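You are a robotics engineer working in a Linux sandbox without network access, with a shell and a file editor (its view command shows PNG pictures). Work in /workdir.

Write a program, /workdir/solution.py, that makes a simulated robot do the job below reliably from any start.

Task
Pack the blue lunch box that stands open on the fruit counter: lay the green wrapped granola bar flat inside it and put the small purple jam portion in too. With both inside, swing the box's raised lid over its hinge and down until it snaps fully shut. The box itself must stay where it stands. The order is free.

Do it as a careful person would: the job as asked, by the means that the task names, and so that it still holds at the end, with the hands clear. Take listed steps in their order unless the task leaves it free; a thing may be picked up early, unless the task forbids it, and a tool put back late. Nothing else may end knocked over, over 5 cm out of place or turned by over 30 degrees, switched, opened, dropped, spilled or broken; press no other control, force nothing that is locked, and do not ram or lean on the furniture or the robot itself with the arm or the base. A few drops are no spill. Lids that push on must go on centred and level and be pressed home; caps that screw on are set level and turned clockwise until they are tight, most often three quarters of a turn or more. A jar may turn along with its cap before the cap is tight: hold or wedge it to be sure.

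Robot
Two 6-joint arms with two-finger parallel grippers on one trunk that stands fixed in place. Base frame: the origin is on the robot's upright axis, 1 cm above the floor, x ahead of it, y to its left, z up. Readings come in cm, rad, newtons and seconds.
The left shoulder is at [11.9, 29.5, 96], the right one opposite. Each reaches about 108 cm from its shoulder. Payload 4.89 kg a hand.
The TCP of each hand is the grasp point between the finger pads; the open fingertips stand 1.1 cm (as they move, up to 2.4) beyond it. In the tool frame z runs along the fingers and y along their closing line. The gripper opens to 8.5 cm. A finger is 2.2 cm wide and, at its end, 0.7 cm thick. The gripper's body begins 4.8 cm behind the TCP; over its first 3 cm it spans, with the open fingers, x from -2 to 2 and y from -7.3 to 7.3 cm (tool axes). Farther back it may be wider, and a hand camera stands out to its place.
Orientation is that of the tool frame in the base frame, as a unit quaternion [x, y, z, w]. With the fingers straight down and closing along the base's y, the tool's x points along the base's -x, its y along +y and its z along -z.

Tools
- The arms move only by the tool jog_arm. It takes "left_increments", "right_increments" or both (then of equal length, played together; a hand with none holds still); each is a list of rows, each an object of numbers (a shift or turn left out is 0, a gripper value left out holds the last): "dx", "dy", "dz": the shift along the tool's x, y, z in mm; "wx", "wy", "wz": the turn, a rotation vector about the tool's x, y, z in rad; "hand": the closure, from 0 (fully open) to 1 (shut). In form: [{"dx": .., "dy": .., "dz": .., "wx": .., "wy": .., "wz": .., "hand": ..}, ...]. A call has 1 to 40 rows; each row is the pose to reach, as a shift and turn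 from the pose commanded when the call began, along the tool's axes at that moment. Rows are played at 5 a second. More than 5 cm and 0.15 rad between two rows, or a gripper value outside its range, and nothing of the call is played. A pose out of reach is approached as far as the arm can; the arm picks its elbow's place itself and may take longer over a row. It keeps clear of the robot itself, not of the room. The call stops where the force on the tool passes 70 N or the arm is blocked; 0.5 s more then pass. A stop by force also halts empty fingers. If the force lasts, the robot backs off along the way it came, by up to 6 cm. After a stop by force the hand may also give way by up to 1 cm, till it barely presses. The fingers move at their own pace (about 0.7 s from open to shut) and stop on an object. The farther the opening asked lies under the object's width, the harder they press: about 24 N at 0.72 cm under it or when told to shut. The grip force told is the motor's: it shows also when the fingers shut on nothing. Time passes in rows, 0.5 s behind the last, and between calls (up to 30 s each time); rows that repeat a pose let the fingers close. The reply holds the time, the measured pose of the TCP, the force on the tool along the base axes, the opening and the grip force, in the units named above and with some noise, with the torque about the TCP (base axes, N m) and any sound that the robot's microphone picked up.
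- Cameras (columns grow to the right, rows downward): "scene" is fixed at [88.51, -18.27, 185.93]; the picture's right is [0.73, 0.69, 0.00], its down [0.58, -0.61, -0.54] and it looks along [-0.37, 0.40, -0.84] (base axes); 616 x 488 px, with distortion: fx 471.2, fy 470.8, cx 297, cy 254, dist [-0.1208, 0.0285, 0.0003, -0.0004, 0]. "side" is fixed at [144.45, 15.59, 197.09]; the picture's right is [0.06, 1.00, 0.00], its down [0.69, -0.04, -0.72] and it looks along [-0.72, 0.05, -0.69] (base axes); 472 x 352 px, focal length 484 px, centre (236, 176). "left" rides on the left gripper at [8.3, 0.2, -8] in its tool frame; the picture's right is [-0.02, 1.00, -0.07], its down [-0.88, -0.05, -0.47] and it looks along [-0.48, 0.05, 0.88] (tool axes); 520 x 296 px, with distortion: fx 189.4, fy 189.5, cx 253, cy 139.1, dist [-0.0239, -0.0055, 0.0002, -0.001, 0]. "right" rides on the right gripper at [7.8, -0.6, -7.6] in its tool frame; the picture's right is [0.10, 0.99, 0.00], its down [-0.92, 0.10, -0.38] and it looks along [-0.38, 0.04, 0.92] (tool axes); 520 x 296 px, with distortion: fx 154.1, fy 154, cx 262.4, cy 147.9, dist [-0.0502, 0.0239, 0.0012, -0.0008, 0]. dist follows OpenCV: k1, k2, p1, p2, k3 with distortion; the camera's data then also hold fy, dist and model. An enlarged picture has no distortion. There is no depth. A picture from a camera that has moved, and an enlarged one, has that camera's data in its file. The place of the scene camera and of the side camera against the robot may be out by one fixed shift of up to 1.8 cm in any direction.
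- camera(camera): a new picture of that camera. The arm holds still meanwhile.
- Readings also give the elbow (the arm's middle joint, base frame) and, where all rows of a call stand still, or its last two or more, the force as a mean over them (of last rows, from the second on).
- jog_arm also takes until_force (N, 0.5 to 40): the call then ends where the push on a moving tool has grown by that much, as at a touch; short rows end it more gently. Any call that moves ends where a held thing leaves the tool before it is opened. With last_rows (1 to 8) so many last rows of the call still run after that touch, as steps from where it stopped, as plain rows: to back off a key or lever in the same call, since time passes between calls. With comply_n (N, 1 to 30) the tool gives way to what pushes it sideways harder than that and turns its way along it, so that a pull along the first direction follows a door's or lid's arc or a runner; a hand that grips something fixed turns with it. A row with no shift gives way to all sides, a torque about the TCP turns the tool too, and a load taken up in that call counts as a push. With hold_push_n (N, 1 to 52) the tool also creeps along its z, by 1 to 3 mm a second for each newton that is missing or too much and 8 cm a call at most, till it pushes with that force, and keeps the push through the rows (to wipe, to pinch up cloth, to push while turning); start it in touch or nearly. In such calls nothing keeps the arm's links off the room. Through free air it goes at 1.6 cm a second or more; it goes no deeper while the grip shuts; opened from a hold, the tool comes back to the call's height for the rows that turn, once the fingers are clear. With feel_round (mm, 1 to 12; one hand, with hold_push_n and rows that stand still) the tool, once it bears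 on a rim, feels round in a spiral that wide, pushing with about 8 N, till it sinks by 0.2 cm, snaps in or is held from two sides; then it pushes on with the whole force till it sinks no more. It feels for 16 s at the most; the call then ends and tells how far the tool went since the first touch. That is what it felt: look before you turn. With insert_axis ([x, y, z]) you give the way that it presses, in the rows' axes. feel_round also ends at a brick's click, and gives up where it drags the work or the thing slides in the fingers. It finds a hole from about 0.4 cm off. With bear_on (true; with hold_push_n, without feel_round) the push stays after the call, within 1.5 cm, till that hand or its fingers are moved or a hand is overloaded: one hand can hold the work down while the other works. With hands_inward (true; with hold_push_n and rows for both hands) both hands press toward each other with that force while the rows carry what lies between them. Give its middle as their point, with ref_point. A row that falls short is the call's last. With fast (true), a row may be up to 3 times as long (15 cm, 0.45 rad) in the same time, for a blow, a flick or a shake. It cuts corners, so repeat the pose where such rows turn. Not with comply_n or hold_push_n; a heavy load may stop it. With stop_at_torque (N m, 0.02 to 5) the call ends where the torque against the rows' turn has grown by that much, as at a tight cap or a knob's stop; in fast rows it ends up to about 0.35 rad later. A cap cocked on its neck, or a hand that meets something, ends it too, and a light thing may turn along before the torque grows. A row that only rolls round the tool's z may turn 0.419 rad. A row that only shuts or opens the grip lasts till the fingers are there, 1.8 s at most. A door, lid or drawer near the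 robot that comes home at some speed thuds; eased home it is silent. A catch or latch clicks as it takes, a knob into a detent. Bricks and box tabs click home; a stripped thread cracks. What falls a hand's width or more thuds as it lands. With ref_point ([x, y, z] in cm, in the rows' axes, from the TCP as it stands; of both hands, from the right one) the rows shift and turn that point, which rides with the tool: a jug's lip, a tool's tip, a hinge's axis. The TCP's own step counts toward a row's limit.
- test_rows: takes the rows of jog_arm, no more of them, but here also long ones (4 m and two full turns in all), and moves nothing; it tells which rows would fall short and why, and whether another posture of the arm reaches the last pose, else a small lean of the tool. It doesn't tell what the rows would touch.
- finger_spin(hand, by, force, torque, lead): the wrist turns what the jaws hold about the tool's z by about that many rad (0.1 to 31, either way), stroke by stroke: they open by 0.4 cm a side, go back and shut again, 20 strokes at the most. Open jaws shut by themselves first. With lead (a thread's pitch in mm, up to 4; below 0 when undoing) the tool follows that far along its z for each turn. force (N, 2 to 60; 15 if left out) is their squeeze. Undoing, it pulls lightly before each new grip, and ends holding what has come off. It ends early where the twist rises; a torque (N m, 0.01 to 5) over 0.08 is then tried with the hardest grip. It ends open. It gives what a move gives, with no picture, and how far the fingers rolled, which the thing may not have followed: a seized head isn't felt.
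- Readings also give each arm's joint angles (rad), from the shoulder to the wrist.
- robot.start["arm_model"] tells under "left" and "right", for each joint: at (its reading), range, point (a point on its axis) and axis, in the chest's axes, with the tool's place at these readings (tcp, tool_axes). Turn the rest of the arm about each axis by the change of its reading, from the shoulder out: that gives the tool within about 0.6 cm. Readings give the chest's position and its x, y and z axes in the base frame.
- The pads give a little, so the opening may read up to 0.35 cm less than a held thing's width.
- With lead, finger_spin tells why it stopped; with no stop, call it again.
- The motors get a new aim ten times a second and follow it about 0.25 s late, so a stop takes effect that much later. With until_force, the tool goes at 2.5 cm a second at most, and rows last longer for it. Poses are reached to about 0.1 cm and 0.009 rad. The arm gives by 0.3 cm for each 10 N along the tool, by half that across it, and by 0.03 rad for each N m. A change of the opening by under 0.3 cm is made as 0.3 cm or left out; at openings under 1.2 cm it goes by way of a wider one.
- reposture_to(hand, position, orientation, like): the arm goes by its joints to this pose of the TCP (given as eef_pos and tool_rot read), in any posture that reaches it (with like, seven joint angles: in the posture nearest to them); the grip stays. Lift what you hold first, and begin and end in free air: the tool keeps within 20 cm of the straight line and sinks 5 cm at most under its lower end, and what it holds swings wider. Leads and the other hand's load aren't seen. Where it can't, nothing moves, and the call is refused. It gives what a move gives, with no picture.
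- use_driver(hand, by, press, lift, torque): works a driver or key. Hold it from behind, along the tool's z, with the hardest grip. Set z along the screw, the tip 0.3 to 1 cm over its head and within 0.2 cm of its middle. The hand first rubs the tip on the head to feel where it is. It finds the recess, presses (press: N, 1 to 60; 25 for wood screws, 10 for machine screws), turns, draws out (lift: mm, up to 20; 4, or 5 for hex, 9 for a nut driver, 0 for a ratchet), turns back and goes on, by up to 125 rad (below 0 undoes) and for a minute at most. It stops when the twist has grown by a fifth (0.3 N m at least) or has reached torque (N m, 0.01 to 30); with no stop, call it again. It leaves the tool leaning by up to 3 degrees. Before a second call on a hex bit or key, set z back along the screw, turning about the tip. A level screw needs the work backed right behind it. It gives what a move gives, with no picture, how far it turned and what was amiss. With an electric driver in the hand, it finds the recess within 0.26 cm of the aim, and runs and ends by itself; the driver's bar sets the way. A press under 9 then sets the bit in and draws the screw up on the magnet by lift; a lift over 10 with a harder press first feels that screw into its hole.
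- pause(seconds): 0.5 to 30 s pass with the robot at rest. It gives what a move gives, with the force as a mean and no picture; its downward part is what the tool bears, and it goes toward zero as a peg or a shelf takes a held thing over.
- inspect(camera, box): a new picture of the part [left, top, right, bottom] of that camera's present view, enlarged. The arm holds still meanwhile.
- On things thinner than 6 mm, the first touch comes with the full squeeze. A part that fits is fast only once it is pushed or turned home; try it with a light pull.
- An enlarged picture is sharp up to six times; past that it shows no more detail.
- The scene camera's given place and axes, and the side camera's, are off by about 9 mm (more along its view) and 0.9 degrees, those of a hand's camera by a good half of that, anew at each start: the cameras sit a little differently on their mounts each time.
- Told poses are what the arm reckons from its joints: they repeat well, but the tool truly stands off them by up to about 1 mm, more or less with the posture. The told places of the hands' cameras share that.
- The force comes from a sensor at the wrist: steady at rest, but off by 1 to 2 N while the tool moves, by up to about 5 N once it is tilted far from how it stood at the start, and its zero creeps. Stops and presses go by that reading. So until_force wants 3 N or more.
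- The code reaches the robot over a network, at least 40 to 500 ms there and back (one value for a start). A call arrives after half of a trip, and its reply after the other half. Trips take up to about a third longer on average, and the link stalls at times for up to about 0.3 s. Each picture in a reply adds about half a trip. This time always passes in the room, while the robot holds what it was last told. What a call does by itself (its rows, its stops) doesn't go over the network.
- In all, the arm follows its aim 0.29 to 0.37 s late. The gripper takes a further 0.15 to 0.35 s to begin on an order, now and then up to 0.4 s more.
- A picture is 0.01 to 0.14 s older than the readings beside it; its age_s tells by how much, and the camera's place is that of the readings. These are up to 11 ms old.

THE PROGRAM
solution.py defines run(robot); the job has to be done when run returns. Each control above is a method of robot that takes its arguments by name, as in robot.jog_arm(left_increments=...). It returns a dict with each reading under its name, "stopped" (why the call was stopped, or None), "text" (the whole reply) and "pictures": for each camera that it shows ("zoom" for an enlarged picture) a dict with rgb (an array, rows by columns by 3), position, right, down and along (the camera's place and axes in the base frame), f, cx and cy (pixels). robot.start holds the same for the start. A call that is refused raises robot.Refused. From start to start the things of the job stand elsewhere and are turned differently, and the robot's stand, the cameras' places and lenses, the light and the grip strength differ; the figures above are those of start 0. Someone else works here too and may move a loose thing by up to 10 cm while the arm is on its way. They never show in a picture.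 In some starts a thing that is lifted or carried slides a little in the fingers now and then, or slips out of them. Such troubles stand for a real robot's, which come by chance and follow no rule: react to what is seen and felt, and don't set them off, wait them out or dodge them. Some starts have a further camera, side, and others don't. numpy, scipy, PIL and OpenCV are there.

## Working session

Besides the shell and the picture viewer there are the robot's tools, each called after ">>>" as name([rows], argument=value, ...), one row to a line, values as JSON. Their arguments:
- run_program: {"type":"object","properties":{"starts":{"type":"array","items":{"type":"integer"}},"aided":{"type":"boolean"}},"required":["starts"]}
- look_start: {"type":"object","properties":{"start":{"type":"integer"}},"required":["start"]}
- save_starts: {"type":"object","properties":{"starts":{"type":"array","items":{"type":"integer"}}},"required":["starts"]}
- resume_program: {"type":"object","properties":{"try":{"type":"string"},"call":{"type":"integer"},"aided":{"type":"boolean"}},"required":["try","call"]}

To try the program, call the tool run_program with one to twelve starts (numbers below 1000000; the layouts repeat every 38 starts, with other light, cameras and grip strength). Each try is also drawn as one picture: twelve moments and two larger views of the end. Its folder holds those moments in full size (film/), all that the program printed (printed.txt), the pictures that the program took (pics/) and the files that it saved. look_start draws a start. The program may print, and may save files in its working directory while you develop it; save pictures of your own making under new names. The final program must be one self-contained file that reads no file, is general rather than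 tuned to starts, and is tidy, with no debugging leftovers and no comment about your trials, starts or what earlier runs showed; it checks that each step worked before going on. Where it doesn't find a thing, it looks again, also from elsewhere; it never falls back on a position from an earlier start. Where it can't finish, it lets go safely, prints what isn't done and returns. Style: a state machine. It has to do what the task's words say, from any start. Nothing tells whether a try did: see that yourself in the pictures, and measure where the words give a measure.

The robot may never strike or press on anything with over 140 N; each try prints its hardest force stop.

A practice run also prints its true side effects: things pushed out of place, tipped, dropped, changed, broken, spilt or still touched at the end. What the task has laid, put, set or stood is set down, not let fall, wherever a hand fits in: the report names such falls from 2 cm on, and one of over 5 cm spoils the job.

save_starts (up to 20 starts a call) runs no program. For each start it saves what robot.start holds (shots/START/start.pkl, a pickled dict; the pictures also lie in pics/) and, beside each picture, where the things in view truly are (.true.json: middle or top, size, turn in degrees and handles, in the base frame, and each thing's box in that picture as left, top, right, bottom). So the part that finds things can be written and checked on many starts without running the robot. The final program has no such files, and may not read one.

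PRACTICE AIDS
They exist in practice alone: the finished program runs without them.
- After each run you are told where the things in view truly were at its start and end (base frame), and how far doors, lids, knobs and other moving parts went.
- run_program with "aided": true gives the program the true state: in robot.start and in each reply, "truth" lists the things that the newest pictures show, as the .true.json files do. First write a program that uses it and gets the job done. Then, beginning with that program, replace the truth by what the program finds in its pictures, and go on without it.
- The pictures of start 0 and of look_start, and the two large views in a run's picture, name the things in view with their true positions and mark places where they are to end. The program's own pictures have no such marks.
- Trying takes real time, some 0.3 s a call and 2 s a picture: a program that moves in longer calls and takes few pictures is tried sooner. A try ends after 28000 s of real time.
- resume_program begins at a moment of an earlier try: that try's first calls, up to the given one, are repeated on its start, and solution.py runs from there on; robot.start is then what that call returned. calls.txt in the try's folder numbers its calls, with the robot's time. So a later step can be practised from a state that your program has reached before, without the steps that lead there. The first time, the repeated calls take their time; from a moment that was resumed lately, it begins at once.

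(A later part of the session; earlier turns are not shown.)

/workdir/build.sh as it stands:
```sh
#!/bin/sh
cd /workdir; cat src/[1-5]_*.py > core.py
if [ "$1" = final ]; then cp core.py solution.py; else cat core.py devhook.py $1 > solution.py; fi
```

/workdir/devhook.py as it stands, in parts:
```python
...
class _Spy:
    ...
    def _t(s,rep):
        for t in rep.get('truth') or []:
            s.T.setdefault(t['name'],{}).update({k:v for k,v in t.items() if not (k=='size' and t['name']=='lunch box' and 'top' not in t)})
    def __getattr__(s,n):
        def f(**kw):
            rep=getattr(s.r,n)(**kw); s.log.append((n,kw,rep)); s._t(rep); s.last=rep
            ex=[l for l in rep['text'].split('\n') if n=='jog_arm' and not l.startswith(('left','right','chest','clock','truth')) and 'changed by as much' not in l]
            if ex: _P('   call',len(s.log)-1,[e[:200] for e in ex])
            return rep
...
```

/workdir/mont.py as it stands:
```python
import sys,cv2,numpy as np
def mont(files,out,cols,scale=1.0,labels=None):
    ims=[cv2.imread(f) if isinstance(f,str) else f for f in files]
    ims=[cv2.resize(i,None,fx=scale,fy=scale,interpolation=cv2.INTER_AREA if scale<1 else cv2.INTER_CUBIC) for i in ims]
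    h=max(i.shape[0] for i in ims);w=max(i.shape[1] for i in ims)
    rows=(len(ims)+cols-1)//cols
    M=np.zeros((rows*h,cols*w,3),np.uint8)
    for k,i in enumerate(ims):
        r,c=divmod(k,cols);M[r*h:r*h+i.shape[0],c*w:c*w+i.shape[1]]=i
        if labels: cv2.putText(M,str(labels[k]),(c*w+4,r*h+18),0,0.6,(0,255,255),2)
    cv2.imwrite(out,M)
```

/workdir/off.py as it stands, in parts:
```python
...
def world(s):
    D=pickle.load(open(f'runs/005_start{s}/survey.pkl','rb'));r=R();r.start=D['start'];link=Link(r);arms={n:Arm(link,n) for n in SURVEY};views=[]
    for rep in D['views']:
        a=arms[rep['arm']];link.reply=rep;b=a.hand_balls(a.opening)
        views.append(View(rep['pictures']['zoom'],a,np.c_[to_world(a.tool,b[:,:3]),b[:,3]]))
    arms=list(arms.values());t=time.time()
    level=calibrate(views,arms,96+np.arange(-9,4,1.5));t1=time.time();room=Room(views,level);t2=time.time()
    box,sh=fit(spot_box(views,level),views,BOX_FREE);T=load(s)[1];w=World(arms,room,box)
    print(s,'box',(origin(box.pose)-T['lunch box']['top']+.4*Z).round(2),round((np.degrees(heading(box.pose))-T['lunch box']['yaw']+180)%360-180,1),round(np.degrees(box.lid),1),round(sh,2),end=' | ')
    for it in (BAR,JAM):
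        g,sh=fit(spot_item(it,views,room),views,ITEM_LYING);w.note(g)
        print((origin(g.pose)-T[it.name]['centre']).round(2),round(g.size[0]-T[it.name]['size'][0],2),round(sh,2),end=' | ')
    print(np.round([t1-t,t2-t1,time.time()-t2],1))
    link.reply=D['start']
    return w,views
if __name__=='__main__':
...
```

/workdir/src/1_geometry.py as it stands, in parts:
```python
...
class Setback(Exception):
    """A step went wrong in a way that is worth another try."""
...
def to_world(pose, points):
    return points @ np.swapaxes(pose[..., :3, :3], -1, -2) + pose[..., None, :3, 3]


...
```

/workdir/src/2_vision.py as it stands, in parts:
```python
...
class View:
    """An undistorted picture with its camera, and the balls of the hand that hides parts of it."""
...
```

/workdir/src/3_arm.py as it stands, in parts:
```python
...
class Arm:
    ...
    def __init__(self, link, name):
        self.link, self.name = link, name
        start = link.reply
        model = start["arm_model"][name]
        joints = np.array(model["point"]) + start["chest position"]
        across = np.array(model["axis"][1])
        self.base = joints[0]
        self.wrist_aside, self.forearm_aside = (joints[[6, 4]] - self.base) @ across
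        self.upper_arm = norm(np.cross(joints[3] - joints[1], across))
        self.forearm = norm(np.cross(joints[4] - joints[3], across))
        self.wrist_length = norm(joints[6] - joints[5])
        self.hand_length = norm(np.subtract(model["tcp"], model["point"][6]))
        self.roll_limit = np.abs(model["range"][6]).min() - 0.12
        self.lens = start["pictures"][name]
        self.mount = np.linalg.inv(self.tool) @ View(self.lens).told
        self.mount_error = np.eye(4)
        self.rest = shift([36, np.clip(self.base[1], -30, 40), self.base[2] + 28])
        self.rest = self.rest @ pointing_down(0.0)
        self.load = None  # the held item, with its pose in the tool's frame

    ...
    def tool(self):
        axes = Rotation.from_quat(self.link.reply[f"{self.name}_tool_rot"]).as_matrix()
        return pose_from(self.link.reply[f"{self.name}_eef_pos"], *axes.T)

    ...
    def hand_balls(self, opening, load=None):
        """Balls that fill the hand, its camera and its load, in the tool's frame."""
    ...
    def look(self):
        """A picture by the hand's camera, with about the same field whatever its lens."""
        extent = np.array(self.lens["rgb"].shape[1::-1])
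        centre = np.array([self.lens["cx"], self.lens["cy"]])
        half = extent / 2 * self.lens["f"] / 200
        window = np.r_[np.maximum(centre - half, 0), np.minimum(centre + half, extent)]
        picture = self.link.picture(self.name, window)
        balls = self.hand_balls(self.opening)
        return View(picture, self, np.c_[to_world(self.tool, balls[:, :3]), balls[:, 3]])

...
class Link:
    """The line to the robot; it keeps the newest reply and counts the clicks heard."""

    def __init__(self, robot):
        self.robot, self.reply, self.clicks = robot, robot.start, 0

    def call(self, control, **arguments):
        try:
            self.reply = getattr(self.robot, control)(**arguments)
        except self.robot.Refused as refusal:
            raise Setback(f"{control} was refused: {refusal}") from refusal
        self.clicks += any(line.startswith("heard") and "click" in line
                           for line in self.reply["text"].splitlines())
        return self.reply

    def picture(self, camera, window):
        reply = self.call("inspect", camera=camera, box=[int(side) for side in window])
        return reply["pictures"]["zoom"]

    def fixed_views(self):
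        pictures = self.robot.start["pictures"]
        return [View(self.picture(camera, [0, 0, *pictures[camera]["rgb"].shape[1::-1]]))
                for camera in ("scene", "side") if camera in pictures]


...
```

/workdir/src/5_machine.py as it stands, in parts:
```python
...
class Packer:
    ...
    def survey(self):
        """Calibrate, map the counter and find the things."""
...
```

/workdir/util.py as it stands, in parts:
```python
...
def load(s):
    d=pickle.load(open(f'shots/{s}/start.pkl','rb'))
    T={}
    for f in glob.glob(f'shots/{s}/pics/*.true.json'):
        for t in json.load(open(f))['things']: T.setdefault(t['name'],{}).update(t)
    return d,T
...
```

```bash
cd /workdir && cat src/4_plan.py
```

```text
# ---------------------------------------------------------------------------------- planning

LEANS = np.radians([0, 12, -12, 24, -24, 36, -36])
YAWS = np.arange(24) * np.pi / 12


def lean_cost(tools):
    return 6 * (1 + tools[..., 2, 2])


@dataclass(eq=False)
class Grip:
    """A way to take an item: by which arm, how wide, and the item's pose in the tool's frame."""
    arm: Arm
    opening: float
    hold: np.ndarray
    tool: np.ndarray


def holds_for(item):
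    """Poses that the item may have in the hand, each with a cost."""
    ways = [(lean, 0.0, 0.0) for lean in LEANS]
    if not item.is_round:
        ways += [(lean, along, 0.0) for lean in LEANS for along in (-2.0, 2.0)]
        ways += [(lean, 0.0, bank) for lean in LEANS[:3] for bank in (-0.13, 0.13)]
    for lean, along, bank in ways:
        _, width, height = item.size
        tip_z = 0.15 - height / 2 + FINGER_HALF * abs(np.sin(lean)) + abs(bank) * width / 2
        contact_z = 0.3 * height if item.is_round else 0.0
        back = tip_length(width) - (contact_z - tip_z) / np.cos(lean)
        tool = (shift([along, 0, contact_z]) @ turn(X, bank) @ pointing_down(0.0, lean)
                @ shift(-back * Z))
        yield np.linalg.inv(tool), lean_cost(tool) + 0.6 * abs(along) + 25 * abs(bank)


def same_poses(item, poses):
    """For each pose, those in which the item looks the same."""
    return poses[..., None, :, :] @ turn(Z, YAWS if item.is_round else YAWS[::12])


class World:
    """What is known of the scene, and the choices that follow from it."""

    def __init__(self, arms, room, box):
        self.arms, self.room, self.box = arms, room, box
        self.items = {item.name: item for item in (BAR, JAM)}
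        self.bad_tools = []
        self.random = np.random.default_rng(0)
        room.clear(box.rim_distance(room.cells) < 2.5)

    def note(self, item):
        """Take in where an item was seen; one that lies nearly level is taken to rest."""
        support = self.support(item)
        if item.tilt < 0.2 and abs(item.foot - support) < 0.7:
            item = item.resting(support)
        self.items[item.name] = item
        self.room.clear(item.distance(self.room.cells) < 1.5)
        return item

    def forget(self, item):
        self.items[item.name] = replace(item, pose=None)

    def support(self, item):
        inside = self.box.rim_distance(origin(item.pose)) < 0
        return self.box.floor if inside else self.room.level

    def is_packed(self, item):
        if item.pose is None or self.box.rim_distance(item.hulls()[0]).max() > 0.1:
            return False
        if item.is_round:
            return item.hulls()[0][:, 2].max() < self.box.floor + 4.0
        return item.tilt < 0.1 and item.foot < self.box.floor + 0.5

    def things(self, but=None):
        return [self.box] + [item for item in self.items.values()
                             if item.pose is not None and not (but and item.name == but.name)]

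    def risk(self, arm, tools, opening, things, load=None, margin=0.9):
        """The cost of each pose of the tool, by reach and by nearness to everything around."""
        cost, links = arm.posture(tools)
        balls = arm.hand_balls(opening, load)
        centres, radii = to_world(tools, balls[:, :3]), balls[:, 3]
        bulky = radii > 1
        for thing in things:
            cost = cost + crowding(thing.distance(centres) - radii, margin + bulky).sum(-1)
        headroom = centres[..., bulky, 2] - radii[bulky] - self.room.level
        cost = cost + crowding(headroom, 1.5).sum(-1)
        cost = cost + 2 * crowding(self.room.distance(centres) - radii, 2.0 + bulky).max(-1)
        cost = cost + 2 * crowding(self.room.distance(links) - 4.4, 3.0).max(-1)
        other = next(other for other in self.arms if other is not arm)
        apart = norm((centres - origin(other.rest))[..., :2]) - radii - 11
        return cost + crowding(apart, 4.0).max(-1)

    def visit_risk(self, arm, tools, opening, things, load=None):
        """The cost of coming straight down to each pose, and of having failed there before."""
        cost = sum(weight * self.risk(arm, shift(height * Z) @ tools, opening, things, load)
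                   for height, weight in ((0, 1.0), (HOVER / 2, 0.5), (HOVER, 1.0)))
        for bad in self.bad_tools:
            near = norm(origin(tools) - origin(bad)) < 1.5
            cost = cost + 4 * (near & (angle_between(tools, bad) < 0.15))
        return cost

    def route(self, arm, goal, opening):
        """Poses that lead to the goal, and the worst risk on the way.

        A load is kept low and well over the counter, so that little happens if it falls.
        """
        ends = arm.to_coords(np.array([arm.tool, goal]))
        things = self.things(but=arm.load)

        def judge(vias):
            routes = np.stack(np.broadcast_arrays(ends[0], vias[:, 0], vias[:, 1], ends[1]), 1)
            tools = arm.to_tools(resample(routes, 36))
            risk = self.risk(arm, tools, opening, things, arm.load, margin=1.6)
            toll = 0.01 + risk
            if arm.load:
                held = origin(tools @ arm.load.pose)
                toll += 0.004 * np.maximum(held[..., 2] - self.room.level - 4, 0)
                toll += 0.1 * crowding(self.room.depth(held), 12.0)
            tips = tools[..., 2, 3] - self.room.level - tip_length(opening)
            toll += crowding(tips - 1, 2.0)
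            length = leg_lengths(routes).sum(1)
            return toll.mean(1) * length + risk.max(1), risk.max(1)

        best = ends[0] + np.outer([1 / 3, 2 / 3], ends[1] - ends[0])
        span = leg_lengths(ends)[0]
        _, worst = judge(best[None])
        if worst[0] > 0.02 or (arm.load and span > 10):
            spread = np.array([9, 9, 7, 0.12, 0.12, 0.6]) * np.clip(span / 30, 0.3, 1.2)
            elite = np.array([vias + [-back, 0, up, 0, 0, 0] for vias in (best, ends)
                              for back, up in ((0, 0), (0, 6), (4, 16), (12, 22), (20, 5))])
            for shrink in 0.72 ** np.arange(8):
                noise = self.random.normal(size=(70, 2, 6)) + self.random.normal(size=(70, 1, 6))
                vias = np.r_[elite, np.tile(elite, (7, 1, 1)) + 0.7 * noise * spread * shrink]
                cost, worst = judge(vias)
                order = np.argsort(cost)[:10]
                elite, worst = vias[order], worst[order]
            best = elite[0]
        return [*arm.to_tools(best), goal], worst[0]

    def viewpoint(self, target, distance, earlier=()):
        """An arm and a pose of it from which its camera sees the target, apart from earlier."""
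        yaw, lean, right, down = grid(YAWS[::2], [-0.25, 0, 0.25, 0.5], [-0.3, 0, 0.3],
                                      [-0.25, 0.05])
        sight = unit(np.c_[right, down, np.ones_like(down)]) * distance
        around = target + np.array([[0, 0, 0], [2.5, 0, 0], [-2.5, 0, 0], [0, 2.5, 0],
                                    [0, -2.5, 0]])
        choices = []
        for arm in self.arms:
            tools = shift(target) @ pointing_down(yaw, lean) @ shift(-to_world(arm.mount, sight))
            eyes = origin(tools @ arm.mount)
            cost = self.risk(arm, tools, OPEN, self.things(), margin=2.0)
            cost += 2 * (1 - unit(eyes - target)[:, 2])
            lines = around + np.multiply.outer(np.linspace(0.1, 1, 24), eyes[:, None] - around)
            cost += (self.box.distance(lines).min(0) < 0.4).sum(-1)
            way = np.stack(np.broadcast_arrays(arm.to_coords(arm.tool), arm.to_coords(tools)), 1)
            cost += 0.012 * leg_lengths(way)[:, 0]
            for view in earlier:
                cost += 0.6 * np.maximum(0.4 * distance - norm(eyes - origin(view.pose)), 0)
            choices.append((cost.min(), arm, tools[cost.argmin()]))
        cost, arm, tool = min(choices, key=lambda choice: choice[0])
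        return (arm, tool) if cost < 15 else None

    def box_places(self, item):
        """Poses for the item on the box's floor, with costs; the bar leaves room for the jam."""
        half = self.box.FLOOR_HALF * self.box.scale
        play = np.maximum(half - item.size[:2] / 2, 0.1)
        x, y, yaw = grid(np.linspace(-play[0], play[0], 21 if item.is_round else 7),
                         np.linspace(-play[1], play[1], 15),
                         [0.0] if item.is_round else np.radians(np.arange(-18, 19, 6)))
        middles = np.c_[x, y, np.full_like(x, Box.FLOOR_Z + item.size[2] / 2)]
        poses = self.box.pose @ shift(middles) @ turn(Z, yaw)
        balls = item.balls()
        fingers = finger_balls(item.size[1] + RELEASE_PLAY)
        fingers[:, :3] = to_local(next(holds_for(item))[0], fingers[:, :3])

        def tightness(poses, balls):
            return sum(crowding(thing.distance(to_world(poses, balls[:, :3])) - balls[:, 3], 1.5)
                       for thing in self.things(but=item)).max(-1)

        cost = 2 * tightness(poses, balls)
        jam = self.items[JAM.name]
        if not item.is_round and not self.is_packed(jam):
            radius = jam.size[0] / 2
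            spots = grid(np.linspace(-1, 1, 9) * (half[0] - radius - 1.7),
                         np.linspace(-half[1], half[1], 45), [Box.FLOOR_Z + 0.8])
            spots = to_world(self.box.pose, np.stack(spots, -1))
            walls = self.box.distance(spots)
            spare = [np.minimum(walls, replace(item, pose=pose).distance(spots)).max() - radius
                     for pose in poses]
            cost += 6 * crowding(np.array(spare), 1.2)
        rank = cost + 2 * tightness(same_poses(item, poses), fingers).min(-1)
        best = np.argsort(rank + self.random.uniform(0, 0.03, len(rank)))
        best = best[:14 if item.is_round else 48]
        return poses[best], cost[best]

    def relay_places(self, item, arm, hold):
        """Poses on the open counter from which this arm can take the item so, with costs."""
        spots = self.room.spots(np.arange(9.0, 28, 3), 3.0) + item.size[2] / 2 * Z
        free = np.min([thing.distance(spots) for thing in [self.room, *self.things(but=item)]], 0)
        cost = 4 * crowding(free - item.size[0] / 2, 6.0) + crowding(self.room.depth(spots), 16.0)
        reach = np.max([norm(spots - each.base) for each in self.arms], 0)
        best = np.argsort(cost + 0.03 * reach)[:14]
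        yaws = YAWS[:1] if item.is_round else YAWS[:12:2]
        poses = (shift(spots[best])[:, None] @ turn(Z, yaws)).reshape(-1, 4, 4)
        tools = same_poses(item, poses) @ np.linalg.inv(hold)
        taking = self.visit_risk(arm, tools, item.size[1] + GRIP_PLAY, self.things(but=item))
        return poses, np.repeat(cost[best], len(yaws)) + taking.min(-1)

    def best_place(self, arm, load, places, start=None):
        """The cost and the tool's pose of the best of the places for a held item."""
        poses, costs = places
        tools = same_poses(load, poses) @ np.linalg.inv(load.pose)
        cost = costs[:, None] + self.visit_risk(arm, tools, load.size[1] + RELEASE_PLAY,
                                                self.things(but=load), load)
        if start is not None:
            way = np.stack(np.broadcast_arrays(arm.to_coords(start), arm.to_coords(tools)), -2)
            cost += 0.1 * np.sqrt(leg_lengths(way)[..., 0])
        best = np.unravel_index(cost.argmin(), cost.shape)
        return cost[best], tools[best]

    def plan_transfer(self, item, may_relay):
        """A grip for the item and the places to take it to: in the box, or else on the way."""
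        cramped = self.box.distance(origin(item.pose)) < item.size[1] / 2 + 3
        opening = item.size[1] + (RELEASE_PLAY if cramped else GRIP_PLAY)
        places = self.box_places(item)
        grips, endings = [], []
        for arm, (hold, awkward) in itertools.product(self.arms, holds_for(item)):
            tools = same_poses(item, level_across(item)) @ np.linalg.inv(hold)
            cost = awkward + self.visit_risk(arm, tools, opening, self.things(but=item))
            cost += 0.08 * np.abs(arm.to_coords(tools)[:, 5])
            grips.append((cost.min(), Grip(arm, opening, hold, tools[cost.argmin()])))
            endings.append((self.best_place(arm, replace(item, pose=hold), places)[0], awkward))
        taking, (placing, awkward) = np.array([cost for cost, _ in grips]), np.array(endings).T
        total = taking + placing
        last = np.argmin(placing + awkward)
        detour = placing[last] + awkward[last] + 1.5
        if may_relay and total.min() > taking.min() + detour:
            stops = self.relay_places(item, grips[last][1].arm, grips[last][1].hold)
            relay = np.full(len(grips), np.inf)
            for i in np.argsort(taking)[:6]:
                load = replace(item, pose=grips[i][1].hold)
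                relay[i] = taking[i] + detour + self.best_place(grips[i][1].arm, load, stops)[0]
            if relay.min() < total.min():
                total, places = relay, stops
        if total.min() >= IMPOSSIBLE:
            raise Failure(f"the {item.name} can't be brought to the box within the arms' reach")
        return grips[total.argmin()][1], places

    def plan_swing(self):
        """An arm and poses in which its shut fingers sweep the lid over from behind."""
        box = self.box
        along, back = box.pose[:3, 0], box.pose[:3, 1]
        yaw, lean, aside = grid(YAWS, LEANS, [0.0, -5.0, 5.0])
        hands = pointing_down(yaw, lean) @ shift(-tip_length(0.0) * Z)
        stages = [replace(box, lid=angle) for angle in np.linspace(box.lid, 0.22, 10)]
        tips = [stage.push_point + back * FINGER_HALF * np.sin(stage.lid) for stage in stages]
        outward = back * np.sin(box.lid) + Z * max(np.cos(box.lid), 0)
        stages, tips = [box] + stages, np.array([tips[0] + 3.5 * outward] + tips)
        paths = shift(tips[:, None] + np.outer(aside, along)) @ hands
        choices = []
        for arm in self.arms:
            cost = lean_cost(hands) + 0.15 * np.abs(aside)
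            cost += 3 * np.maximum(hands[:, :3, 2] @ back, 0)
            cost += 0.1 * np.abs(arm.to_coords(paths[0])[:, 5] - arm.to_coords(arm.tool)[5])
            cost += IMPOSSIBLE * (np.ptp(arm.to_coords(paths)[..., 5], axis=0) > np.pi)
            cost += self.risk(arm, paths[0], 0.0, [box])
            for stage, tools in zip(stages, paths):
                cost += self.risk(arm, tools, 0.0, [replace(stage, lid=stage.lid - 0.15)])
            choices.append((cost.min(), arm, paths[:, cost.argmin()]))
        cost, arm, path = min(choices, key=lambda choice: choice[0])
        if cost >= IMPOSSIBLE:
            raise Failure("the back of the lid is out of reach")
        return arm, path

    def plan_press(self):
        """An arm and the pose in which its shut fingers touch the shut lid near the catch."""
        shut = replace(self.box, lid=0.0)
        yaw, lean = grid(YAWS, LEANS)
        tips = shut.push_point + np.outer(FINGER_HALF * np.abs(np.sin(lean)), Z)
        tools = shift(tips) @ pointing_down(yaw, lean) @ shift(-tip_length(0.0) * Z)
        choices = []
        for arm in self.arms:
            way = np.stack(np.broadcast_arrays(arm.to_coords(arm.tool), arm.to_coords(tools)), 1)
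            cost = 3 * lean_cost(tools) + self.visit_risk(arm, tools, 0.0, [])
            cost += 0.012 * leg_lengths(way)[:, 0]
            choices.append((cost.min(), arm, tools[cost.argmin()]))
        cost, arm, tool = min(choices, key=lambda choice: choice[0])
        if cost >= IMPOSSIBLE:
            raise Failure("the top of the lid is out of reach")
        return arm, tool


def level_across(item):
    """The item's pose as the closing fingers will leave it: with its y level."""
    if item.is_round:
        return shift(origin(item.pose))
    along = item.pose[:3, 0]
    across = unit(np.cross(Z, along))
    return pose_from(origin(item.pose), along, across, np.cross(along, across))
```

```bash
cd /workdir && cat src/5_machine.py
```

```text
# ----------------------------------------------------------------------------- state machine

# Where the hands look from at first: x, y, height over the shoulders, yaw and lean (degrees).
SURVEY = {"right": [(41, -40, 30, -5, 22), (46, -20, 30, -25, 20), (58, -10, 26, -60, 15),
                    (64, -5, 24, 0, 5), (58, -8, 24, 60, 10)],
          "left": [(46, 50, 30, 0, 20), (62, 42, 25, 10, 5), (66, 48, 25, -60, 10),
                   (64, 20, 25, 0, 5), (60, 10, 25, 60, 15)]}

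# How far a fit may change a thing; see varied() of Box and Item.
BOX_FREE = np.array([5, 5, 0.5, 0.1, 0.3])
BOX_MOVED = np.array([5, 5, 0.5, 0.001, 0.1])
ITEM_LYING = np.array([5, 5, 0.01, 0.001, 0.001, 0.6, 0.1])
ITEM_FREE = np.array([5, 5, 1.5, 0.2, 0.3, 0.6, 0.03])
ITEM_HELD = np.array([2, 0.1, 0.4, 0.02, 0.15, 0.03, 0.005])

MOST_STEPS, MOST_SETBACKS, MOST_GRIPS, MOST_RELAYS = 120, 12, 10, 3


class State(Enum):
    SURVEY = auto()
    CHOOSE = auto()
    LOCATE = auto()
    APPROACH = auto()
    GRIP = auto()
    CARRY = auto()
    SET_DOWN = auto()
    SWING_LID = auto()
    CHECK_LID = auto()
    PRESS_LID = auto()
    DONE = auto()


class Packer:
    """Each state is a method of the same name that does its step and returns the next state."""

    def __init__(self, robot):
        self.link = Link(robot)
        self.arms = [Arm(self.link, name) for name in SURVEY]
        self.world = None
        self.name = BAR.name
        self.grasp = self.places = self.target = None
        self.grips = dict.fromkeys((BAR.name, JAM.name), 0)
        self.relays = dict(self.grips)
        self.setbacks = 0
        self.lid_moved = self.lid_shut = False

    @property
    def item(self):
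        return self.world.items[self.name]

    def run(self):
        state = State.SURVEY
        try:
            for _ in range(MOST_STEPS):
                if state is State.DONE:
                    break
                try:
                    state = getattr(self, state.name.lower())()
                except Setback as setback:
                    state = self.recover(setback)
        except Failure as failure:
            print(f"Stopping: {failure}.")
        self.withdraw()
        self.report()

    # States

    def survey(self):
        """Calibrate, map the counter and find the things."""
        views = []
        for arm in self.arms[::-1]:
            self.move(arm, [arm.rest], opening=OPEN)
        for arm in self.arms:
            for x, y, height, yaw, lean in SURVEY[arm.name]:
                place = shift([x, y, arm.base[2] + height + 2 * (self.setbacks % 3)])
                self.move(arm, [place @ pointing_down(*np.radians([yaw, lean]))])
                views.append(arm.look())
            self.move(arm, [arm.rest])
        level = calibrate(views, self.arms, self.arms[0].base[2] + np.arange(-9, 4, 1.5))
        room = Room(views, level)
        box = spot_box(views, level)
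        box, share = fit(box, views, BOX_FREE) if box else (None, 0.0)
        if share < 0.45:
            raise Setback("the lunch box wasn't found")
        self.world = World(self.arms, room, box)
        for item in (BAR, JAM):
            item = spot_item(item, views, room)
            if item:
                self.world.note(fit(item, views, ITEM_LYING)[0])
        return State.CHOOSE

    def choose(self):
        """Go on with the first item that isn't packed, or else with the lid."""
        for self.name, item in self.world.items.items():
            if not self.world.is_packed(item):
                if self.world.box.lid < 1.2:
                    raise Failure("the lid is down before the box is packed")
                return State.LOCATE if item.pose is None else State.APPROACH
        return State.SWING_LID

    def locate(self):
        """Find the item anew and see from two sides how it lies."""
        item = self.item
        self.world.forget(item)
        for target in self.search_points(item):
            views = self.look_at(target)
            guess = spot_item(item, views, self.world.room)
            if not guess:
                continue
            if norm(origin(guess.pose) - target) > 5:
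                views = self.look_at(origin(guess.pose))
            views += self.look_at(origin(guess.pose), earlier=views)
            self.check_box(views)
            if self.measure(item, views):
                for other in self.world.things(but=item)[1:]:
                    if self.world.is_packed(other) and self.world.is_packed(self.item):
                        self.measure(other, views)
                return State.CHOOSE
        raise Failure(f"the {item.name} is nowhere to be seen on the counter")

    def approach(self):
        """Bring the open fingers over the item and make sure that it is still there."""
        item, world = self.item, self.world
        self.grasp, self.places = world.plan_transfer(item, self.relays[self.name] < MOST_RELAYS)
        arm = self.grasp.arm
        self.travel(arm, shift(HOVER * Z) @ self.grasp.tool, self.grasp.opening)
        view = arm.look()
        seen, share = fit(item, [view], ITEM_LYING)
        moved = norm(origin(seen.pose) - origin(item.pose))
        if share < 0.7 or moved > 1.2 or abs(seen.size[0] / item.size[0] - 1) > 0.12:
            world.items[self.name] = spot_item(item, [view], world.room) or item
            return State.LOCATE
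        change = level_across(world.note(seen)) @ np.linalg.inv(level_across(item))
        if angle_between(change, np.eye(4)) > 0.1:
            return State.APPROACH
        self.grasp.tool = change @ self.grasp.tool
        return State.GRIP

    def grip(self):
        """Come down around the item till the fingertips touch, close gently and lift."""
        item, grasp, arm = self.item, self.grasp, self.grasp.arm
        self.grips[self.name] += 1
        if self.grips[self.name] > MOST_GRIPS:
            raise Failure(f"the {item.name} doesn't stay in the fingers")
        rests = abs(item.foot - self.world.support(item)) < 0.05
        early = self.lower(arm, grasp.tool, beyond=1.3 if rests else 0.4)
        if early is not None and early > 0.6:
            self.world.bad_tools.append(grasp.tool)
            arm.rise(HOVER - early)
            raise Setback(f"the fingers met something above the {item.name}'s foot")
        if early is not None:
            arm.rise(tip_length(item.size[1]) - tip_length(grasp.opening) + 0.17)
        asked = item.size[1] - (0.75 if item.is_round else 0.45)
        for tighter in (0.0, 0.3, 0.6):
            arm.set_opening(asked - tighter)
            if arm.squeeze > 7:
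                break
        if arm.squeeze > 3:
            arm.load = replace(item, pose=grasp.hold)
            near_box = self.world.box.rim_distance(item.hulls()[0]).min() < 3
            arm.rise(HOVER if near_box else 3.0, step=0.8)
        return State.CARRY if self.still_holds(arm) else State.LOCATE

    def carry(self):
        """Take the item over its place, and see there how it sits in the fingers."""
        arm, world = self.grasp.arm, self.world
        for _ in range(3):
            cost, self.target = world.best_place(arm, arm.load, self.places, arm.tool)
            if cost >= IMPOSSIBLE:
                self.let_go(arm)
                raise Setback(f"the {self.name} can't be placed as it is held")
            self.travel(arm, shift(HOVER * Z) @ self.target)
            view = arm.look()
            if not self.still_holds(arm):
                return State.LOCATE
            before = arm.load.pose
            seen, share = fit(replace(arm.load, pose=arm.tool @ before), [view], ITEM_HELD)
            if share > 0.6:
                arm.load = replace(arm.load, pose=np.linalg.inv(arm.tool) @ seen.pose)
            slid = (norm(origin(arm.load.pose) - origin(before)) > 0.6
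                    or angle_between(arm.load.pose, before) > 0.15)
            if not self.check_box([view]):
                self.places = world.box_places(arm.load)
            elif not slid:
                drift = origin(self.target @ before) - origin(self.target @ arm.load.pose)
                self.target = shift(drift) @ self.target
                return State.SET_DOWN
        raise Setback(f"the {self.name} keeps shifting")

    def set_down(self):
        """Lower the item till it touches, let go and come up."""
        arm = self.grasp.arm
        early = self.lower(arm, self.target, beyond=1.5)
        if not self.still_holds(arm):
            return State.LOCATE
        if early is not None and early > 1.1:
            self.world.bad_tools.append(self.target)
            arm.rise(HOVER - early)
            raise Setback(f"the {self.name} met something above its place")
        self.release(arm)
        self.relays[self.name] += self.world.box.rim_distance(origin(self.item.pose)) > 0
        return State.LOCATE

    def swing_lid(self):
        """Push the lid over from behind and follow it down."""
        arm, path = self.world.plan_swing()
        self.travel(arm, path[0], 0.0)
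        self.lid_moved, self.link.clicks = True, 0
        if arm.follow(path[1:], 0.5, until_force=12):
            arm.follow([shift(2 * (Z + self.world.box.pose[:3, 1])) @ arm.tool], 1.0)
        else:
            self.world.box = replace(self.world.box, lid=0.05)
            arm.rise(3.0)
        return State.CHECK_LID

    def check_lid(self):
        """See whether the lid lies on the box."""
        box = self.world.box
        target = origin(box.pose) + 9 * Z
        views = self.look_at(target, distance=24.0)
        views += self.look_at(target, distance=24.0, earlier=views)
        fits = [fit(replace(box, lid=lid), views, BOX_MOVED) for lid in (0.05, 0.6, 1.2, 1.8)]
        box, share = max(fits, key=lambda result: result[1] + 0.05 * (result[0].lid < 0.3))
        if share < 0.4:
            raise Setback("the lid's position doesn't show")
        self.world.box = box
        return State.PRESS_LID if box.lid < 0.3 else State.SWING_LID

    def press_lid(self):
        """Press harder and harder till the catch takes, and feel that the lid stays down."""
        arm, tool = self.world.plan_press()
        self.travel(arm, shift(HOVER * Z) @ tool, 0.0)
        ajar = self.lower(arm, tool, beyond=1.0)
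        if ajar is None:
            arm.rise(HOVER)
            raise Setback("the fingers didn't meet the lid")
        for force in (16, 28, 40, 40):
            arm.rise(-1.0 - 0.04 * force, step=0.12, until_force=force)
            self.move(arm, [shift(1.5 * Z) @ tool], step=0.6)
            gap = self.lower(arm, tool, beyond=1.0)
            if gap is not None and gap < 0.4 and (self.link.clicks or gap < ajar - 0.25):
                self.lid_shut = True
                break
        arm.rise(HOVER)
        if not self.lid_shut:
            raise Failure("the lid's catch doesn't take")
        return State.DONE

    # Looking

    def look_at(self, target, distance=21.0, earlier=()):
        """A list with one new view of the target, or with none if no hand gets a sight of it."""
        for scale in (1.0, 1.5, 2.0):
            choice = self.world.viewpoint(target, distance * scale, earlier)
            if choice:
                self.travel(*choice, OPEN)
                return [choice[0].look()]
        return []

    def search_points(self, item):
        """Where to look for an item, the likeliest places first."""
        room, box = self.world.room, self.world.box
        if item.pose is not None:
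            yield origin(item.resting(self.world.support(item)).pose)
        for arm in self.arms:
            self.park(arm)
        guess = spot_item(item, self.link.fixed_views(), room)
        if guess:
            yield origin(guess.pose)
        around = to_world(box.pose, np.array([[0, 0, 1], [0, 13, 1], [0, -12, 1], [15, 0, 1],
                                              [-15, 0, 1]]))
        yield from filter(room.on_counter, np.r_[around, room.spots([10.0, 27.0], 20.0) + Z])

    def measure(self, item, views):
        """Fit an item to close views and note it; forget it if it doesn't fit."""
        guesses = [item] if item.pose is not None else []
        guess = spot_item(item, views[-1:], self.world.room)
        if guess:
            guesses += [guess] + [guess.varied(np.array([0, 0, 2, 0, pitch, 0, 0]))
                                  for pitch in (-0.4, 0.4)]
        fits = [fit(guess, views, ITEM_FREE) for guess in guesses]
        seen, share = max(fits, key=lambda result: result[1] - 0.1 * result[0].tilt,
                          default=(item, 0.0))
        if share < 0.6 or not -1 < seen.foot - self.world.room.level < 8:
            self.world.forget(item)
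            return False
        self.world.note(seen)
        return True

    def check_box(self, views):
        """Tell whether the box stands as it did; if not, take in where it is now."""
        world = self.world
        if sum(len(view.outline(world.box)) for view in views) < 50:
            return True
        if fit(world.box, views, 0.01 * BOX_MOVED)[1] > 0.4:
            return True
        guesses = [world.box, replace(world.box, lid=0.05),
                   spot_box(views + self.link.fixed_views(), world.room.level)]
        box, share = max((fit(replace(guess, scale=world.box.scale), views, BOX_MOVED)
                          for guess in guesses if guess), key=lambda result: result[1])
        if share < 0.7:
            return True
        for item in world.things()[1:]:
            if world.is_packed(item):
                item.pose = box.pose @ np.linalg.inv(world.box.pose) @ item.pose
        world.box = box
        return False

    # Moving

    def move(self, arm, tools, step=4.0, opening=None, until_force=None):
        """A move through free air; where it meets something, the hand backs off."""
        start = origin(arm.tool)
        stopped = arm.follow(tools, step, opening, until_force)
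        if arm.load and arm.squeeze < 2:
            return
        if stopped or norm(origin(arm.tool) - origin(tools[-1])) > 1.5:
            back = start - origin(arm.tool)
            arm.follow([shift(unit(back) * min(norm(back), 2.0) + Z) @ arm.tool], 1.0,
                       until_force=15)
            raise Setback(f"the {arm.name} arm didn't get through ({stopped or 'fell short'})")

    def travel(self, arm, goal, opening=None):
        """Go to a pose around what is in the way, by feel where the way is narrow."""
        for other in self.arms:
            if other is not arm and goal is not arm.rest:
                self.park(other)
        tools, risk = self.world.route(arm, goal, max(arm.opening, opening or 0.0))
        step = 2.0 if arm.load or risk > 0.3 else 3.5
        self.move(arm, tools, step, opening, until_force=10 if risk > 1.5 else None)

    def park(self, arm):
        if norm(origin(arm.tool) - origin(arm.rest)) > 3:
            self.travel(arm, arm.rest)

    def lower(self, arm, goal, beyond):
        """Go down on the goal till a touch. Returns how far above the goal it came, or None."""
        height = arm.tool[2, 3] - goal[2, 3]
        stopped = None
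        if height > 2:
            stopped = arm.follow([shift(height * Z) @ goal, shift(Z) @ goal], 0.5,
                                 until_force=TOUCH + 1)
        stopped = stopped or arm.follow([shift(-beyond * Z) @ goal], 0.15, until_force=TOUCH)
        return arm.tool[2, 3] - goal[2, 3] if stopped else None

    def still_holds(self, arm):
        """Tell whether the load is there; if it isn't, the hand comes clear."""
        if arm.load and arm.squeeze >= 2:
            return True
        self.release(arm)
        return False

    def release(self, arm):
        """Open the fingers a little and bring them up over what they held."""
        if arm.load:
            left = replace(arm.load, pose=arm.tool @ arm.load.pose)
            self.world.items[left.name] = left.resting(self.world.support(left))
            arm.load = None
        arm.set_opening(self.item.size[1] + RELEASE_PLAY)
        tips = origin(arm.tool @ shift(tip_length(arm.opening) * Z))[2]
        if tips < self.world.box.floor + HOVER:
            arm.rise(self.world.box.floor + HOVER + 0.3 - tips)

    def let_go(self, arm):
        """Set the load down on whatever is under it."""
        arm.rise(self.world.room.level - arm.tool[2, 3], step=0.3, until_force=TOUCH)
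        self.release(arm)

    # Trouble and the end

    def recover(self, setback):
        """The state to go on from after a setback."""
        self.setbacks += 1
        if self.setbacks > (MOST_SETBACKS if self.world else 2):
            raise Failure(str(setback))
        print(f"Trying again: {setback}.")
        if not self.world:
            return State.SURVEY
        if self.lid_moved:
            return State.CHECK_LID
        return State.CARRY if any(arm.load for arm in self.arms) else State.LOCATE

    def withdraw(self):
        """Leave nothing in the fingers and take both hands clear."""
        for arm in self.arms * 2 if self.world else []:
            try:
                if arm.load:
                    self.let_go(arm)
                self.park(arm)
            except Setback as setback:
                print(f"While withdrawing: {setback}.")

    def report(self):
        missing = [f"the {item.name} isn't in the box" for item in (BAR, JAM)
                   if not (self.world and self.world.is_packed(self.world.items[item.name]))]
        missing += [] if self.lid_shut else ["the lid isn't shut"]
        print(f"Not done: {'; '.join(missing)}." if missing else
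              "Done: the bar and the jam are in the box, and its lid is snapped shut.")


def run(robot):
    Packer(robot).run()
```

```bash
cd /workdir && python3 -c "
import pickle
D=pickle.load(open('runs/005_start0/survey.pkl','rb'))
print(D.keys()); v=D['views'][0]; print(v.keys()); print(v['text'][:600]); print({k:(x if k!='rgb' else x.shape) for k,x in v['pictures']['zoom'].items()})
print(D['start'].keys())
print({k:(x if k!='rgb' else x.shape) for k,x in D['start']['pictures']['left'].items()})
"; ls runs; cat util.py; nproc; free -g
```

```text
dict_keys(['start', 'views'])
dict_keys(['stopped', 'text', '1.27 times; it has an f, cx and cy of its own', 'truth', 'pictures', 'arm'])
1.27 times; it has an f, cx and cy of its own
{'position': array([ 34.08, -36.54, 130.63]), 'right': array([-0.0955,  0.9947, -0.0373]), 'down': array([0.7369, 0.0959, 0.6691]), 'along': array([ 0.6692,  0.0364, -0.7422]), 'f': 195.3, 'cx': 259.7, 'cy': 149.2, 'age_s': 0.043, 'rgb': (295, 520, 3)}
dict_keys(['stopped', 'text', 'clock', 'left_eef_pos', 'left_tool_rot', 'left_contact_force', 'left_ft_torque', 'left_grip_width', 'left_grasp_force', 'left_joint angles', 'left_elbow', 'right_eef_pos', 'right_tool_rot', 'right_contact_force', 'right_ft_torque', 'right_grip_width', 'right_grasp_force', 'right_joint angles', 'right_elbow', 'chest position', 'chest axes', 'truth', 'pictures', 'arm_model'])
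{'position': array([ 20.25,  38.09, 137.58]), 'right': array([0.0154, 0.9975, 0.0693]), 'down': array([ 0.8791, -0.0466,  0.4743]), 'along': array([ 0.4763,  0.0536, -0.8776]), 'f': 189.4, 'cx': 253.0, 'cy': 139.1, 'fy': 189.5, 'dist': array([-0.0239, -0.0055,  0.0002, -0.001 ,  0.    ]), 'model': 'radial', 'age_s': 0.04, 'rgb': (296, 520, 3)}
003_start0
004_start0
005_start0
005_start11
005_start18
005_start19
005_start2
005_start25
005_start28
005_start3
005_start30
005_start36
005_start4
005_start8
006_start9
007_start9
008_start9
import json,pickle,glob,os,numpy as np,cv2
from mont import mont
def load(s):
    d=pickle.load(open(f'shots/{s}/start.pkl','rb'))
    T={}
    for f in glob.glob(f'shots/{s}/pics/*.true.json'):
        for t in json.load(open(f))['things']: T.setdefault(t['name'],{}).update(t)
    return d,T
def proj(p,X):
    D=np.asarray(X,float)-p['position']
    z=D@p['along'];x=D@p['right']/z;y=D@p['down']/z
    if 'dist' in p:
        k1,k2,p1,p2,k3=p['dist'];r=x*x+y*y;g=1+k1*r+k2*r*r+k3*r**3
        x,y=x*g+2*p1*x*y+p2*(r+2*x*x),y*g+p1*(r+2*y*y)+2*p2*x*y
    return np.stack([p['f']*x+p['cx'],p.get('fy',p['f'])*y+p['cy']],-1)
def ortho(p,z,res=3):
    xs=np.arange(135,40,-1/res);ys=np.arange(85,-75,-1/res)
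    X,Y=np.meshgrid(xs,ys,indexing='ij')
    uv=proj(p,np.stack([X,Y,np.full_like(X,z)],-1)).astype(np.float32)
    return cv2.remap(p['rgb'][...,::-1],uv[...,0],uv[...,1],cv2.INTER_LINEAR)
def zm(run,names,out,cols=3,scale=1):
    ims=[pickle.load(open(f'runs/{run}/{n}.pkl','rb'))['pictures']['zoom']['rgb'][...,::-1] for n in names]
    mont(ims,out,cols,scale,names)
2
               total        used        free      shared  buff/cache   available
Mem:               3           0           3           0           0           3
Swap:              0           0           0
```

```bash
cd /workdir && python3 - <<'EOF'
import re
p='src/3_arm.py'; s=open(p).read()
s=s.replace('''    """The line to the robot; it keeps the newest reply and counts the clicks heard."""

    def __init__(self, robot):
        self.robot, self.reply, self.clicks = robot, robot.start, 0

    def call(self, control, **arguments):
        try:
            self.reply = getattr(self.robot, control)(**arguments)
        except self.robot.Refused as refusal:
            raise Setback(f"{control} was refused: {refusal}") from refusal
        self.clicks += any(line.startswith("heard") and "click" in line
                           for line in self.reply["text"].splitlines())
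        return self.reply
''','''    """The line to the robot; it keeps the newest readings and counts the clicks heard."""

    def __init__(self, robot):
        self.robot, self.readings, self.clicks = robot, dict(robot.start), 0

    def call(self, control, **arguments):
        try:
            reply = getattr(self.robot, control)(**arguments)
        except self.robot.Refused as refusal:
            raise Setback(f"{control} was refused: {refusal}") from refusal
        self.readings.update(reply)
        self.clicks += any(line.startswith("heard") and "click" in line
                           for line in reply["text"].splitlines())
        return reply
''')
s=s.replace('start = link.reply','start = link.robot.start').replace('self.link.reply[','self.link.readings[')
open(p,'w').write(s)
p='devhook.py'; s=open(p).read()
s=s.replace("s._t(rep); s.last=rep","s._t(rep); s.last={**s.last,**rep}")
open(p,'w').write(s)
p='off.py'; s=open(p).read()
s=s.replace("link.reply=rep;b=a.hand_balls(a.opening)","b=a.hand_balls(8.5);tool=View(rep['pictures']['zoom']).told@np.linalg.inv(a.mount)").replace("to_world(a.tool,b","to_world(tool,b").replace("    link.reply=D['start']\n","")
open(p,'w').write(s)
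EOF
./build.sh && time python3 off.py
```

```text
0 box [ 0.53 -0.48 -0.08] -2.0 106.0 0.0 | [-0.3   0.18 -0.08] 0.9 0.0 | [ 0.17  0.36 -0.13] 0.0 0.0 | [5.4 0.6 0.2]
2 box [-0.17 -0.16  0.15] 0.0 106.0 0.0 | [-0.58  1.57  0.05] -0.9 0.0 | [0.51 0.1  0.1 ] 0.3 0.0 | [5.  0.6 0.2]
3 box [ 0.43 -0.6   0.14] 4.0 106.0 0.0 | [-0.64  0.76  0.14] 0.8 0.0 | [ 0.16 -0.17  0.09] -0.1 0.0 | [5.2 0.6 0.3]
4 box [ 0.4  -1.4   0.28] -5.0 106.0 0.0 | [-0.37  0.08  0.28] -0.6 0.0 | [0.25 0.02 0.23] 0.3 0.0 | [5.4 0.6 0.3]
8 box [ 1.11 -0.61  0.21] 7.0 106.0 0.0 | [-0.22 -0.17  0.21] 0.0 0.0 | [ 0.35 -0.18  0.26] -0.1 0.0 | [5.1 0.6 0.3]
11 box [-0.27  0.56  0.16] 7.0 106.0 0.0 | [-0.42  0.51  0.16] -0.3 0.0 | [ 0.2  -0.09  0.11] 0.2 0.0 | [5.2 0.6 0.3]
18 box [-0.27  0.56  0.11] -1.0 106.0 0.0 | [-0.67  0.51  0.11] -0.9 0.0 | [0.07 0.15 0.06] -0.1 0.0 | [5.5 0.6 0.2]
19 box [ 1.   -0.3   0.33] 6.0 106.0 0.0 | [-0.39  0.6   0.33] -0.3 0.0 | [0.12 0.04 0.48] 0.0 0.0 | [5.6 0.6 0.3]
25 box [-0.19 -0.45  0.26] -4.0 106.0 0.0 | [-0.28  0.13  0.16] 0.8 0.0 | [ 0.4  -0.41  0.21] -0.2 0.0 | [4.7 0.6 0.2]
28 box [ 0.34 -0.77  0.1 ] 4.0 106.0 0.0 | [-0.53  0.16  0.1 ] 0.1 0.0 | [0.1  0.05 0.15] 0.3 0.0 | [4.9 0.6 0.3]
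30 box [ 0.27 -0.51  0.09] 9.0 106.0 0.0 | [-0.67 -0.14  0.09] 0.7 0.0 | [ 0.33 -0.01  0.14] 0.3 0.0 | [5.  0.6 0.3]
36 box [0.2  0.3  0.18] -6.0 106.0 0.0 | [-0.5   0.49  0.08] -0.7 0.0 | [0.46 0.06 0.03] -0.1 0.0 | [5.2 0.6 0.3]
real	1m17.814s
user	1m19.495s
sys	0m5.385s
```

```bash
cd /workdir && sed -i 's/        balls = self.hand_balls(self.opening)$/        balls = finger_balls(self.opening)/' src/3_arm.py && sed -i 's/b=a.hand_balls(8.5)/b=finger_balls(8.5)/' off.py && ./build.sh && time python3 off.py
```

```text
0 box [-0.06 -0.   -0.08] 0.3 104.7 0.95 | [ 0.04  0.06 -0.08] -0.07 0.99 | [-0.07  0.03 -0.13] -0.07 1.0 | [5.7 0.6 0.4]
2 box [-0.02  0.02  0.15] -0.4 104.8 0.9 | [-0.12  0.1   0.05] -0.42 0.98 | [0.06 0.03 0.1 ] -0.07 0.99 | [5.1 0.7 0.4]
3 box [-0.1   0.05  0.14] -0.3 105.4 0.96 | [-0.15  0.26  0.14] -0.25 0.91 | [0.03 0.06 0.09] 0.08 0.97 | [5.4 0.7 0.4]
4 box [-0.06 -0.14  0.28] 0.2 104.4 0.93 | [0.13 0.   0.28] -0.15 0.97 | [0.11 0.05 0.23] -0.05 1.0 | [5.8 0.6 0.4]
8 box [-0.02 -0.18  0.21] -0.2 104.7 0.93 | [ 0.01 -0.08  0.21] -0.17 1.0 | [ 0.08 -0.07  0.26] 0.01 1.0 | [5.5 0.7 0.5]
11 box [-0.    0.03  0.16] 0.3 104.8 0.95 | [-0.04  0.13  0.16] -0.25 0.96 | [-0.01 -0.05  0.11] -0.08 1.0 | [5.7 0.7 0.6]
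18 box [-0.06  0.01  0.11] -0.2 105.0 0.99 | [-0.08 -0.14  0.11] -0.59 0.94 | [0.   0.01 0.06] -0.05 0.98 | [5.9 0.7 0.5]
19 box [ 0.01 -0.06  0.33] -0.2 104.9 0.82 | [-0.06  0.    0.33] -0.45 0.95 | [-0.13 -0.04  0.48] 0.0 0.99 | [5.7 0.7 0.5]
25 box [-0.07 -0.05  0.26] 0.1 105.2 0.94 | [0.04 0.08 0.16] -0.07 0.99 | [0.12 0.02 0.21] -0.05 1.0 | [5.1 0.7 0.7]
28 box [-0.06 -0.11  0.1 ] -0.2 105.0 0.95 | [-0.18  0.    0.1 ] -0.14 0.98 | [-0.23 -0.02  0.15] -0.03 1.0 | [5.6 0.7 0.4]
30 box [ 0.03 -0.02  0.09] 0.3 105.0 0.94 | [0.09 0.04 0.09] -0.41 0.89 | [ 0.06 -0.01  0.14] 0.02 0.99 | [5.3 0.7 0.5]
36 box [0.03 0.08 0.18] -0.1 105.5 0.88 | [-0.1   0.15  0.08] -0.28 0.95 | [0.08 0.06 0.03] -0.03 0.94 | [5.6 0.6 0.4]
real	1m26.181s
user	1m27.648s
sys	0m5.920s
```

View /workdir/v/a.png

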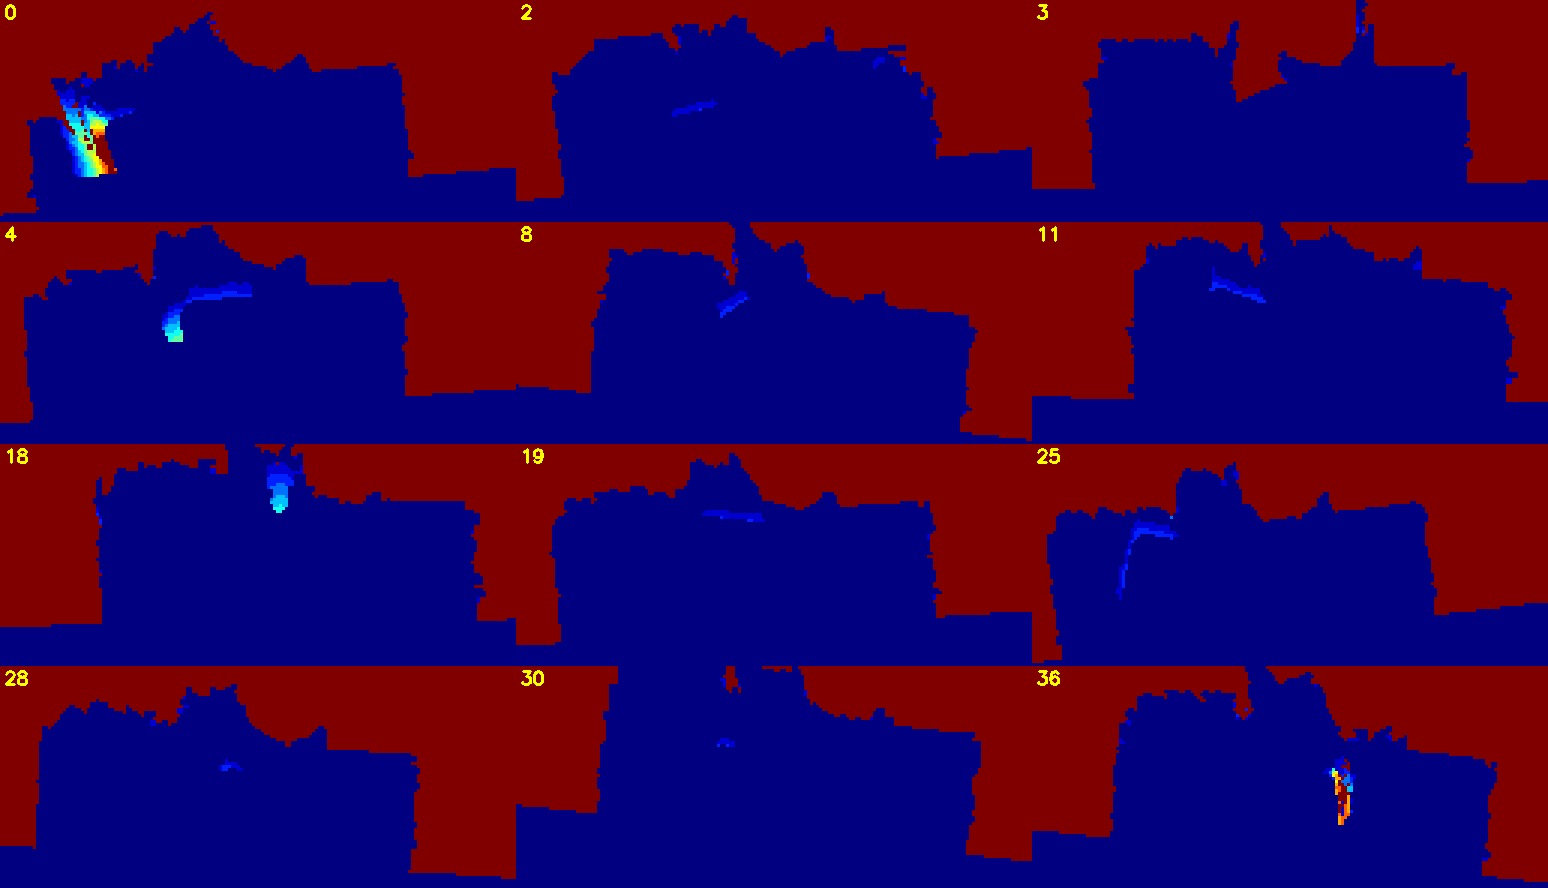

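```bash
cd /workdir && cat > tmp1.py <<'EOF'
from util import *
d,T=load(3)
for k,t in T.items(): print(k,{a:b for a,b in t.items() if a not in('name','box')})
ims=[];L=[]
for s in [3,5,7,17,37,0,36,24,35]:
    d,T=load(s);z=T['lunch box']['top'][2]
    ims.append(d['pictures']['scene']['rgb'][...,::-1]);L.append(s)
mont(ims,'v/a.png',3,0.9,L)
EOF
python3 tmp1.py
```

```text
granola bar {'centre': [86.6, -42.3, 93.6], 'size': [11.7, 3.7, 1.6], 'yaw': -81.0, 'tilt': 0, 'foot_top_z': [92.8, 94.4]}
lunch box {'top': [75.2, 13.1, 93.2], 'size': [19.1, 11.5], 'yaw': -64.0}
jam portion {'centre': [64.9, -26.9, 93.7], 'size': [4.5, 4.5, 1.8], 'yaw': -99.0, 'tilt': 0, 'foot_top_z': [92.8, 94.6]}
lunch box lid {'centre': [85.7, 18.2, 104.3], 'handles': [[85.9, 18.3, 111.7]], 'moves': 'turns', 'axis': [-0.44, 0.9, 0.0], 'pivot': [81.8, 16.3, 97.5], 'now': 105.0, 'shut_open': [0.0, 105.0]}
```

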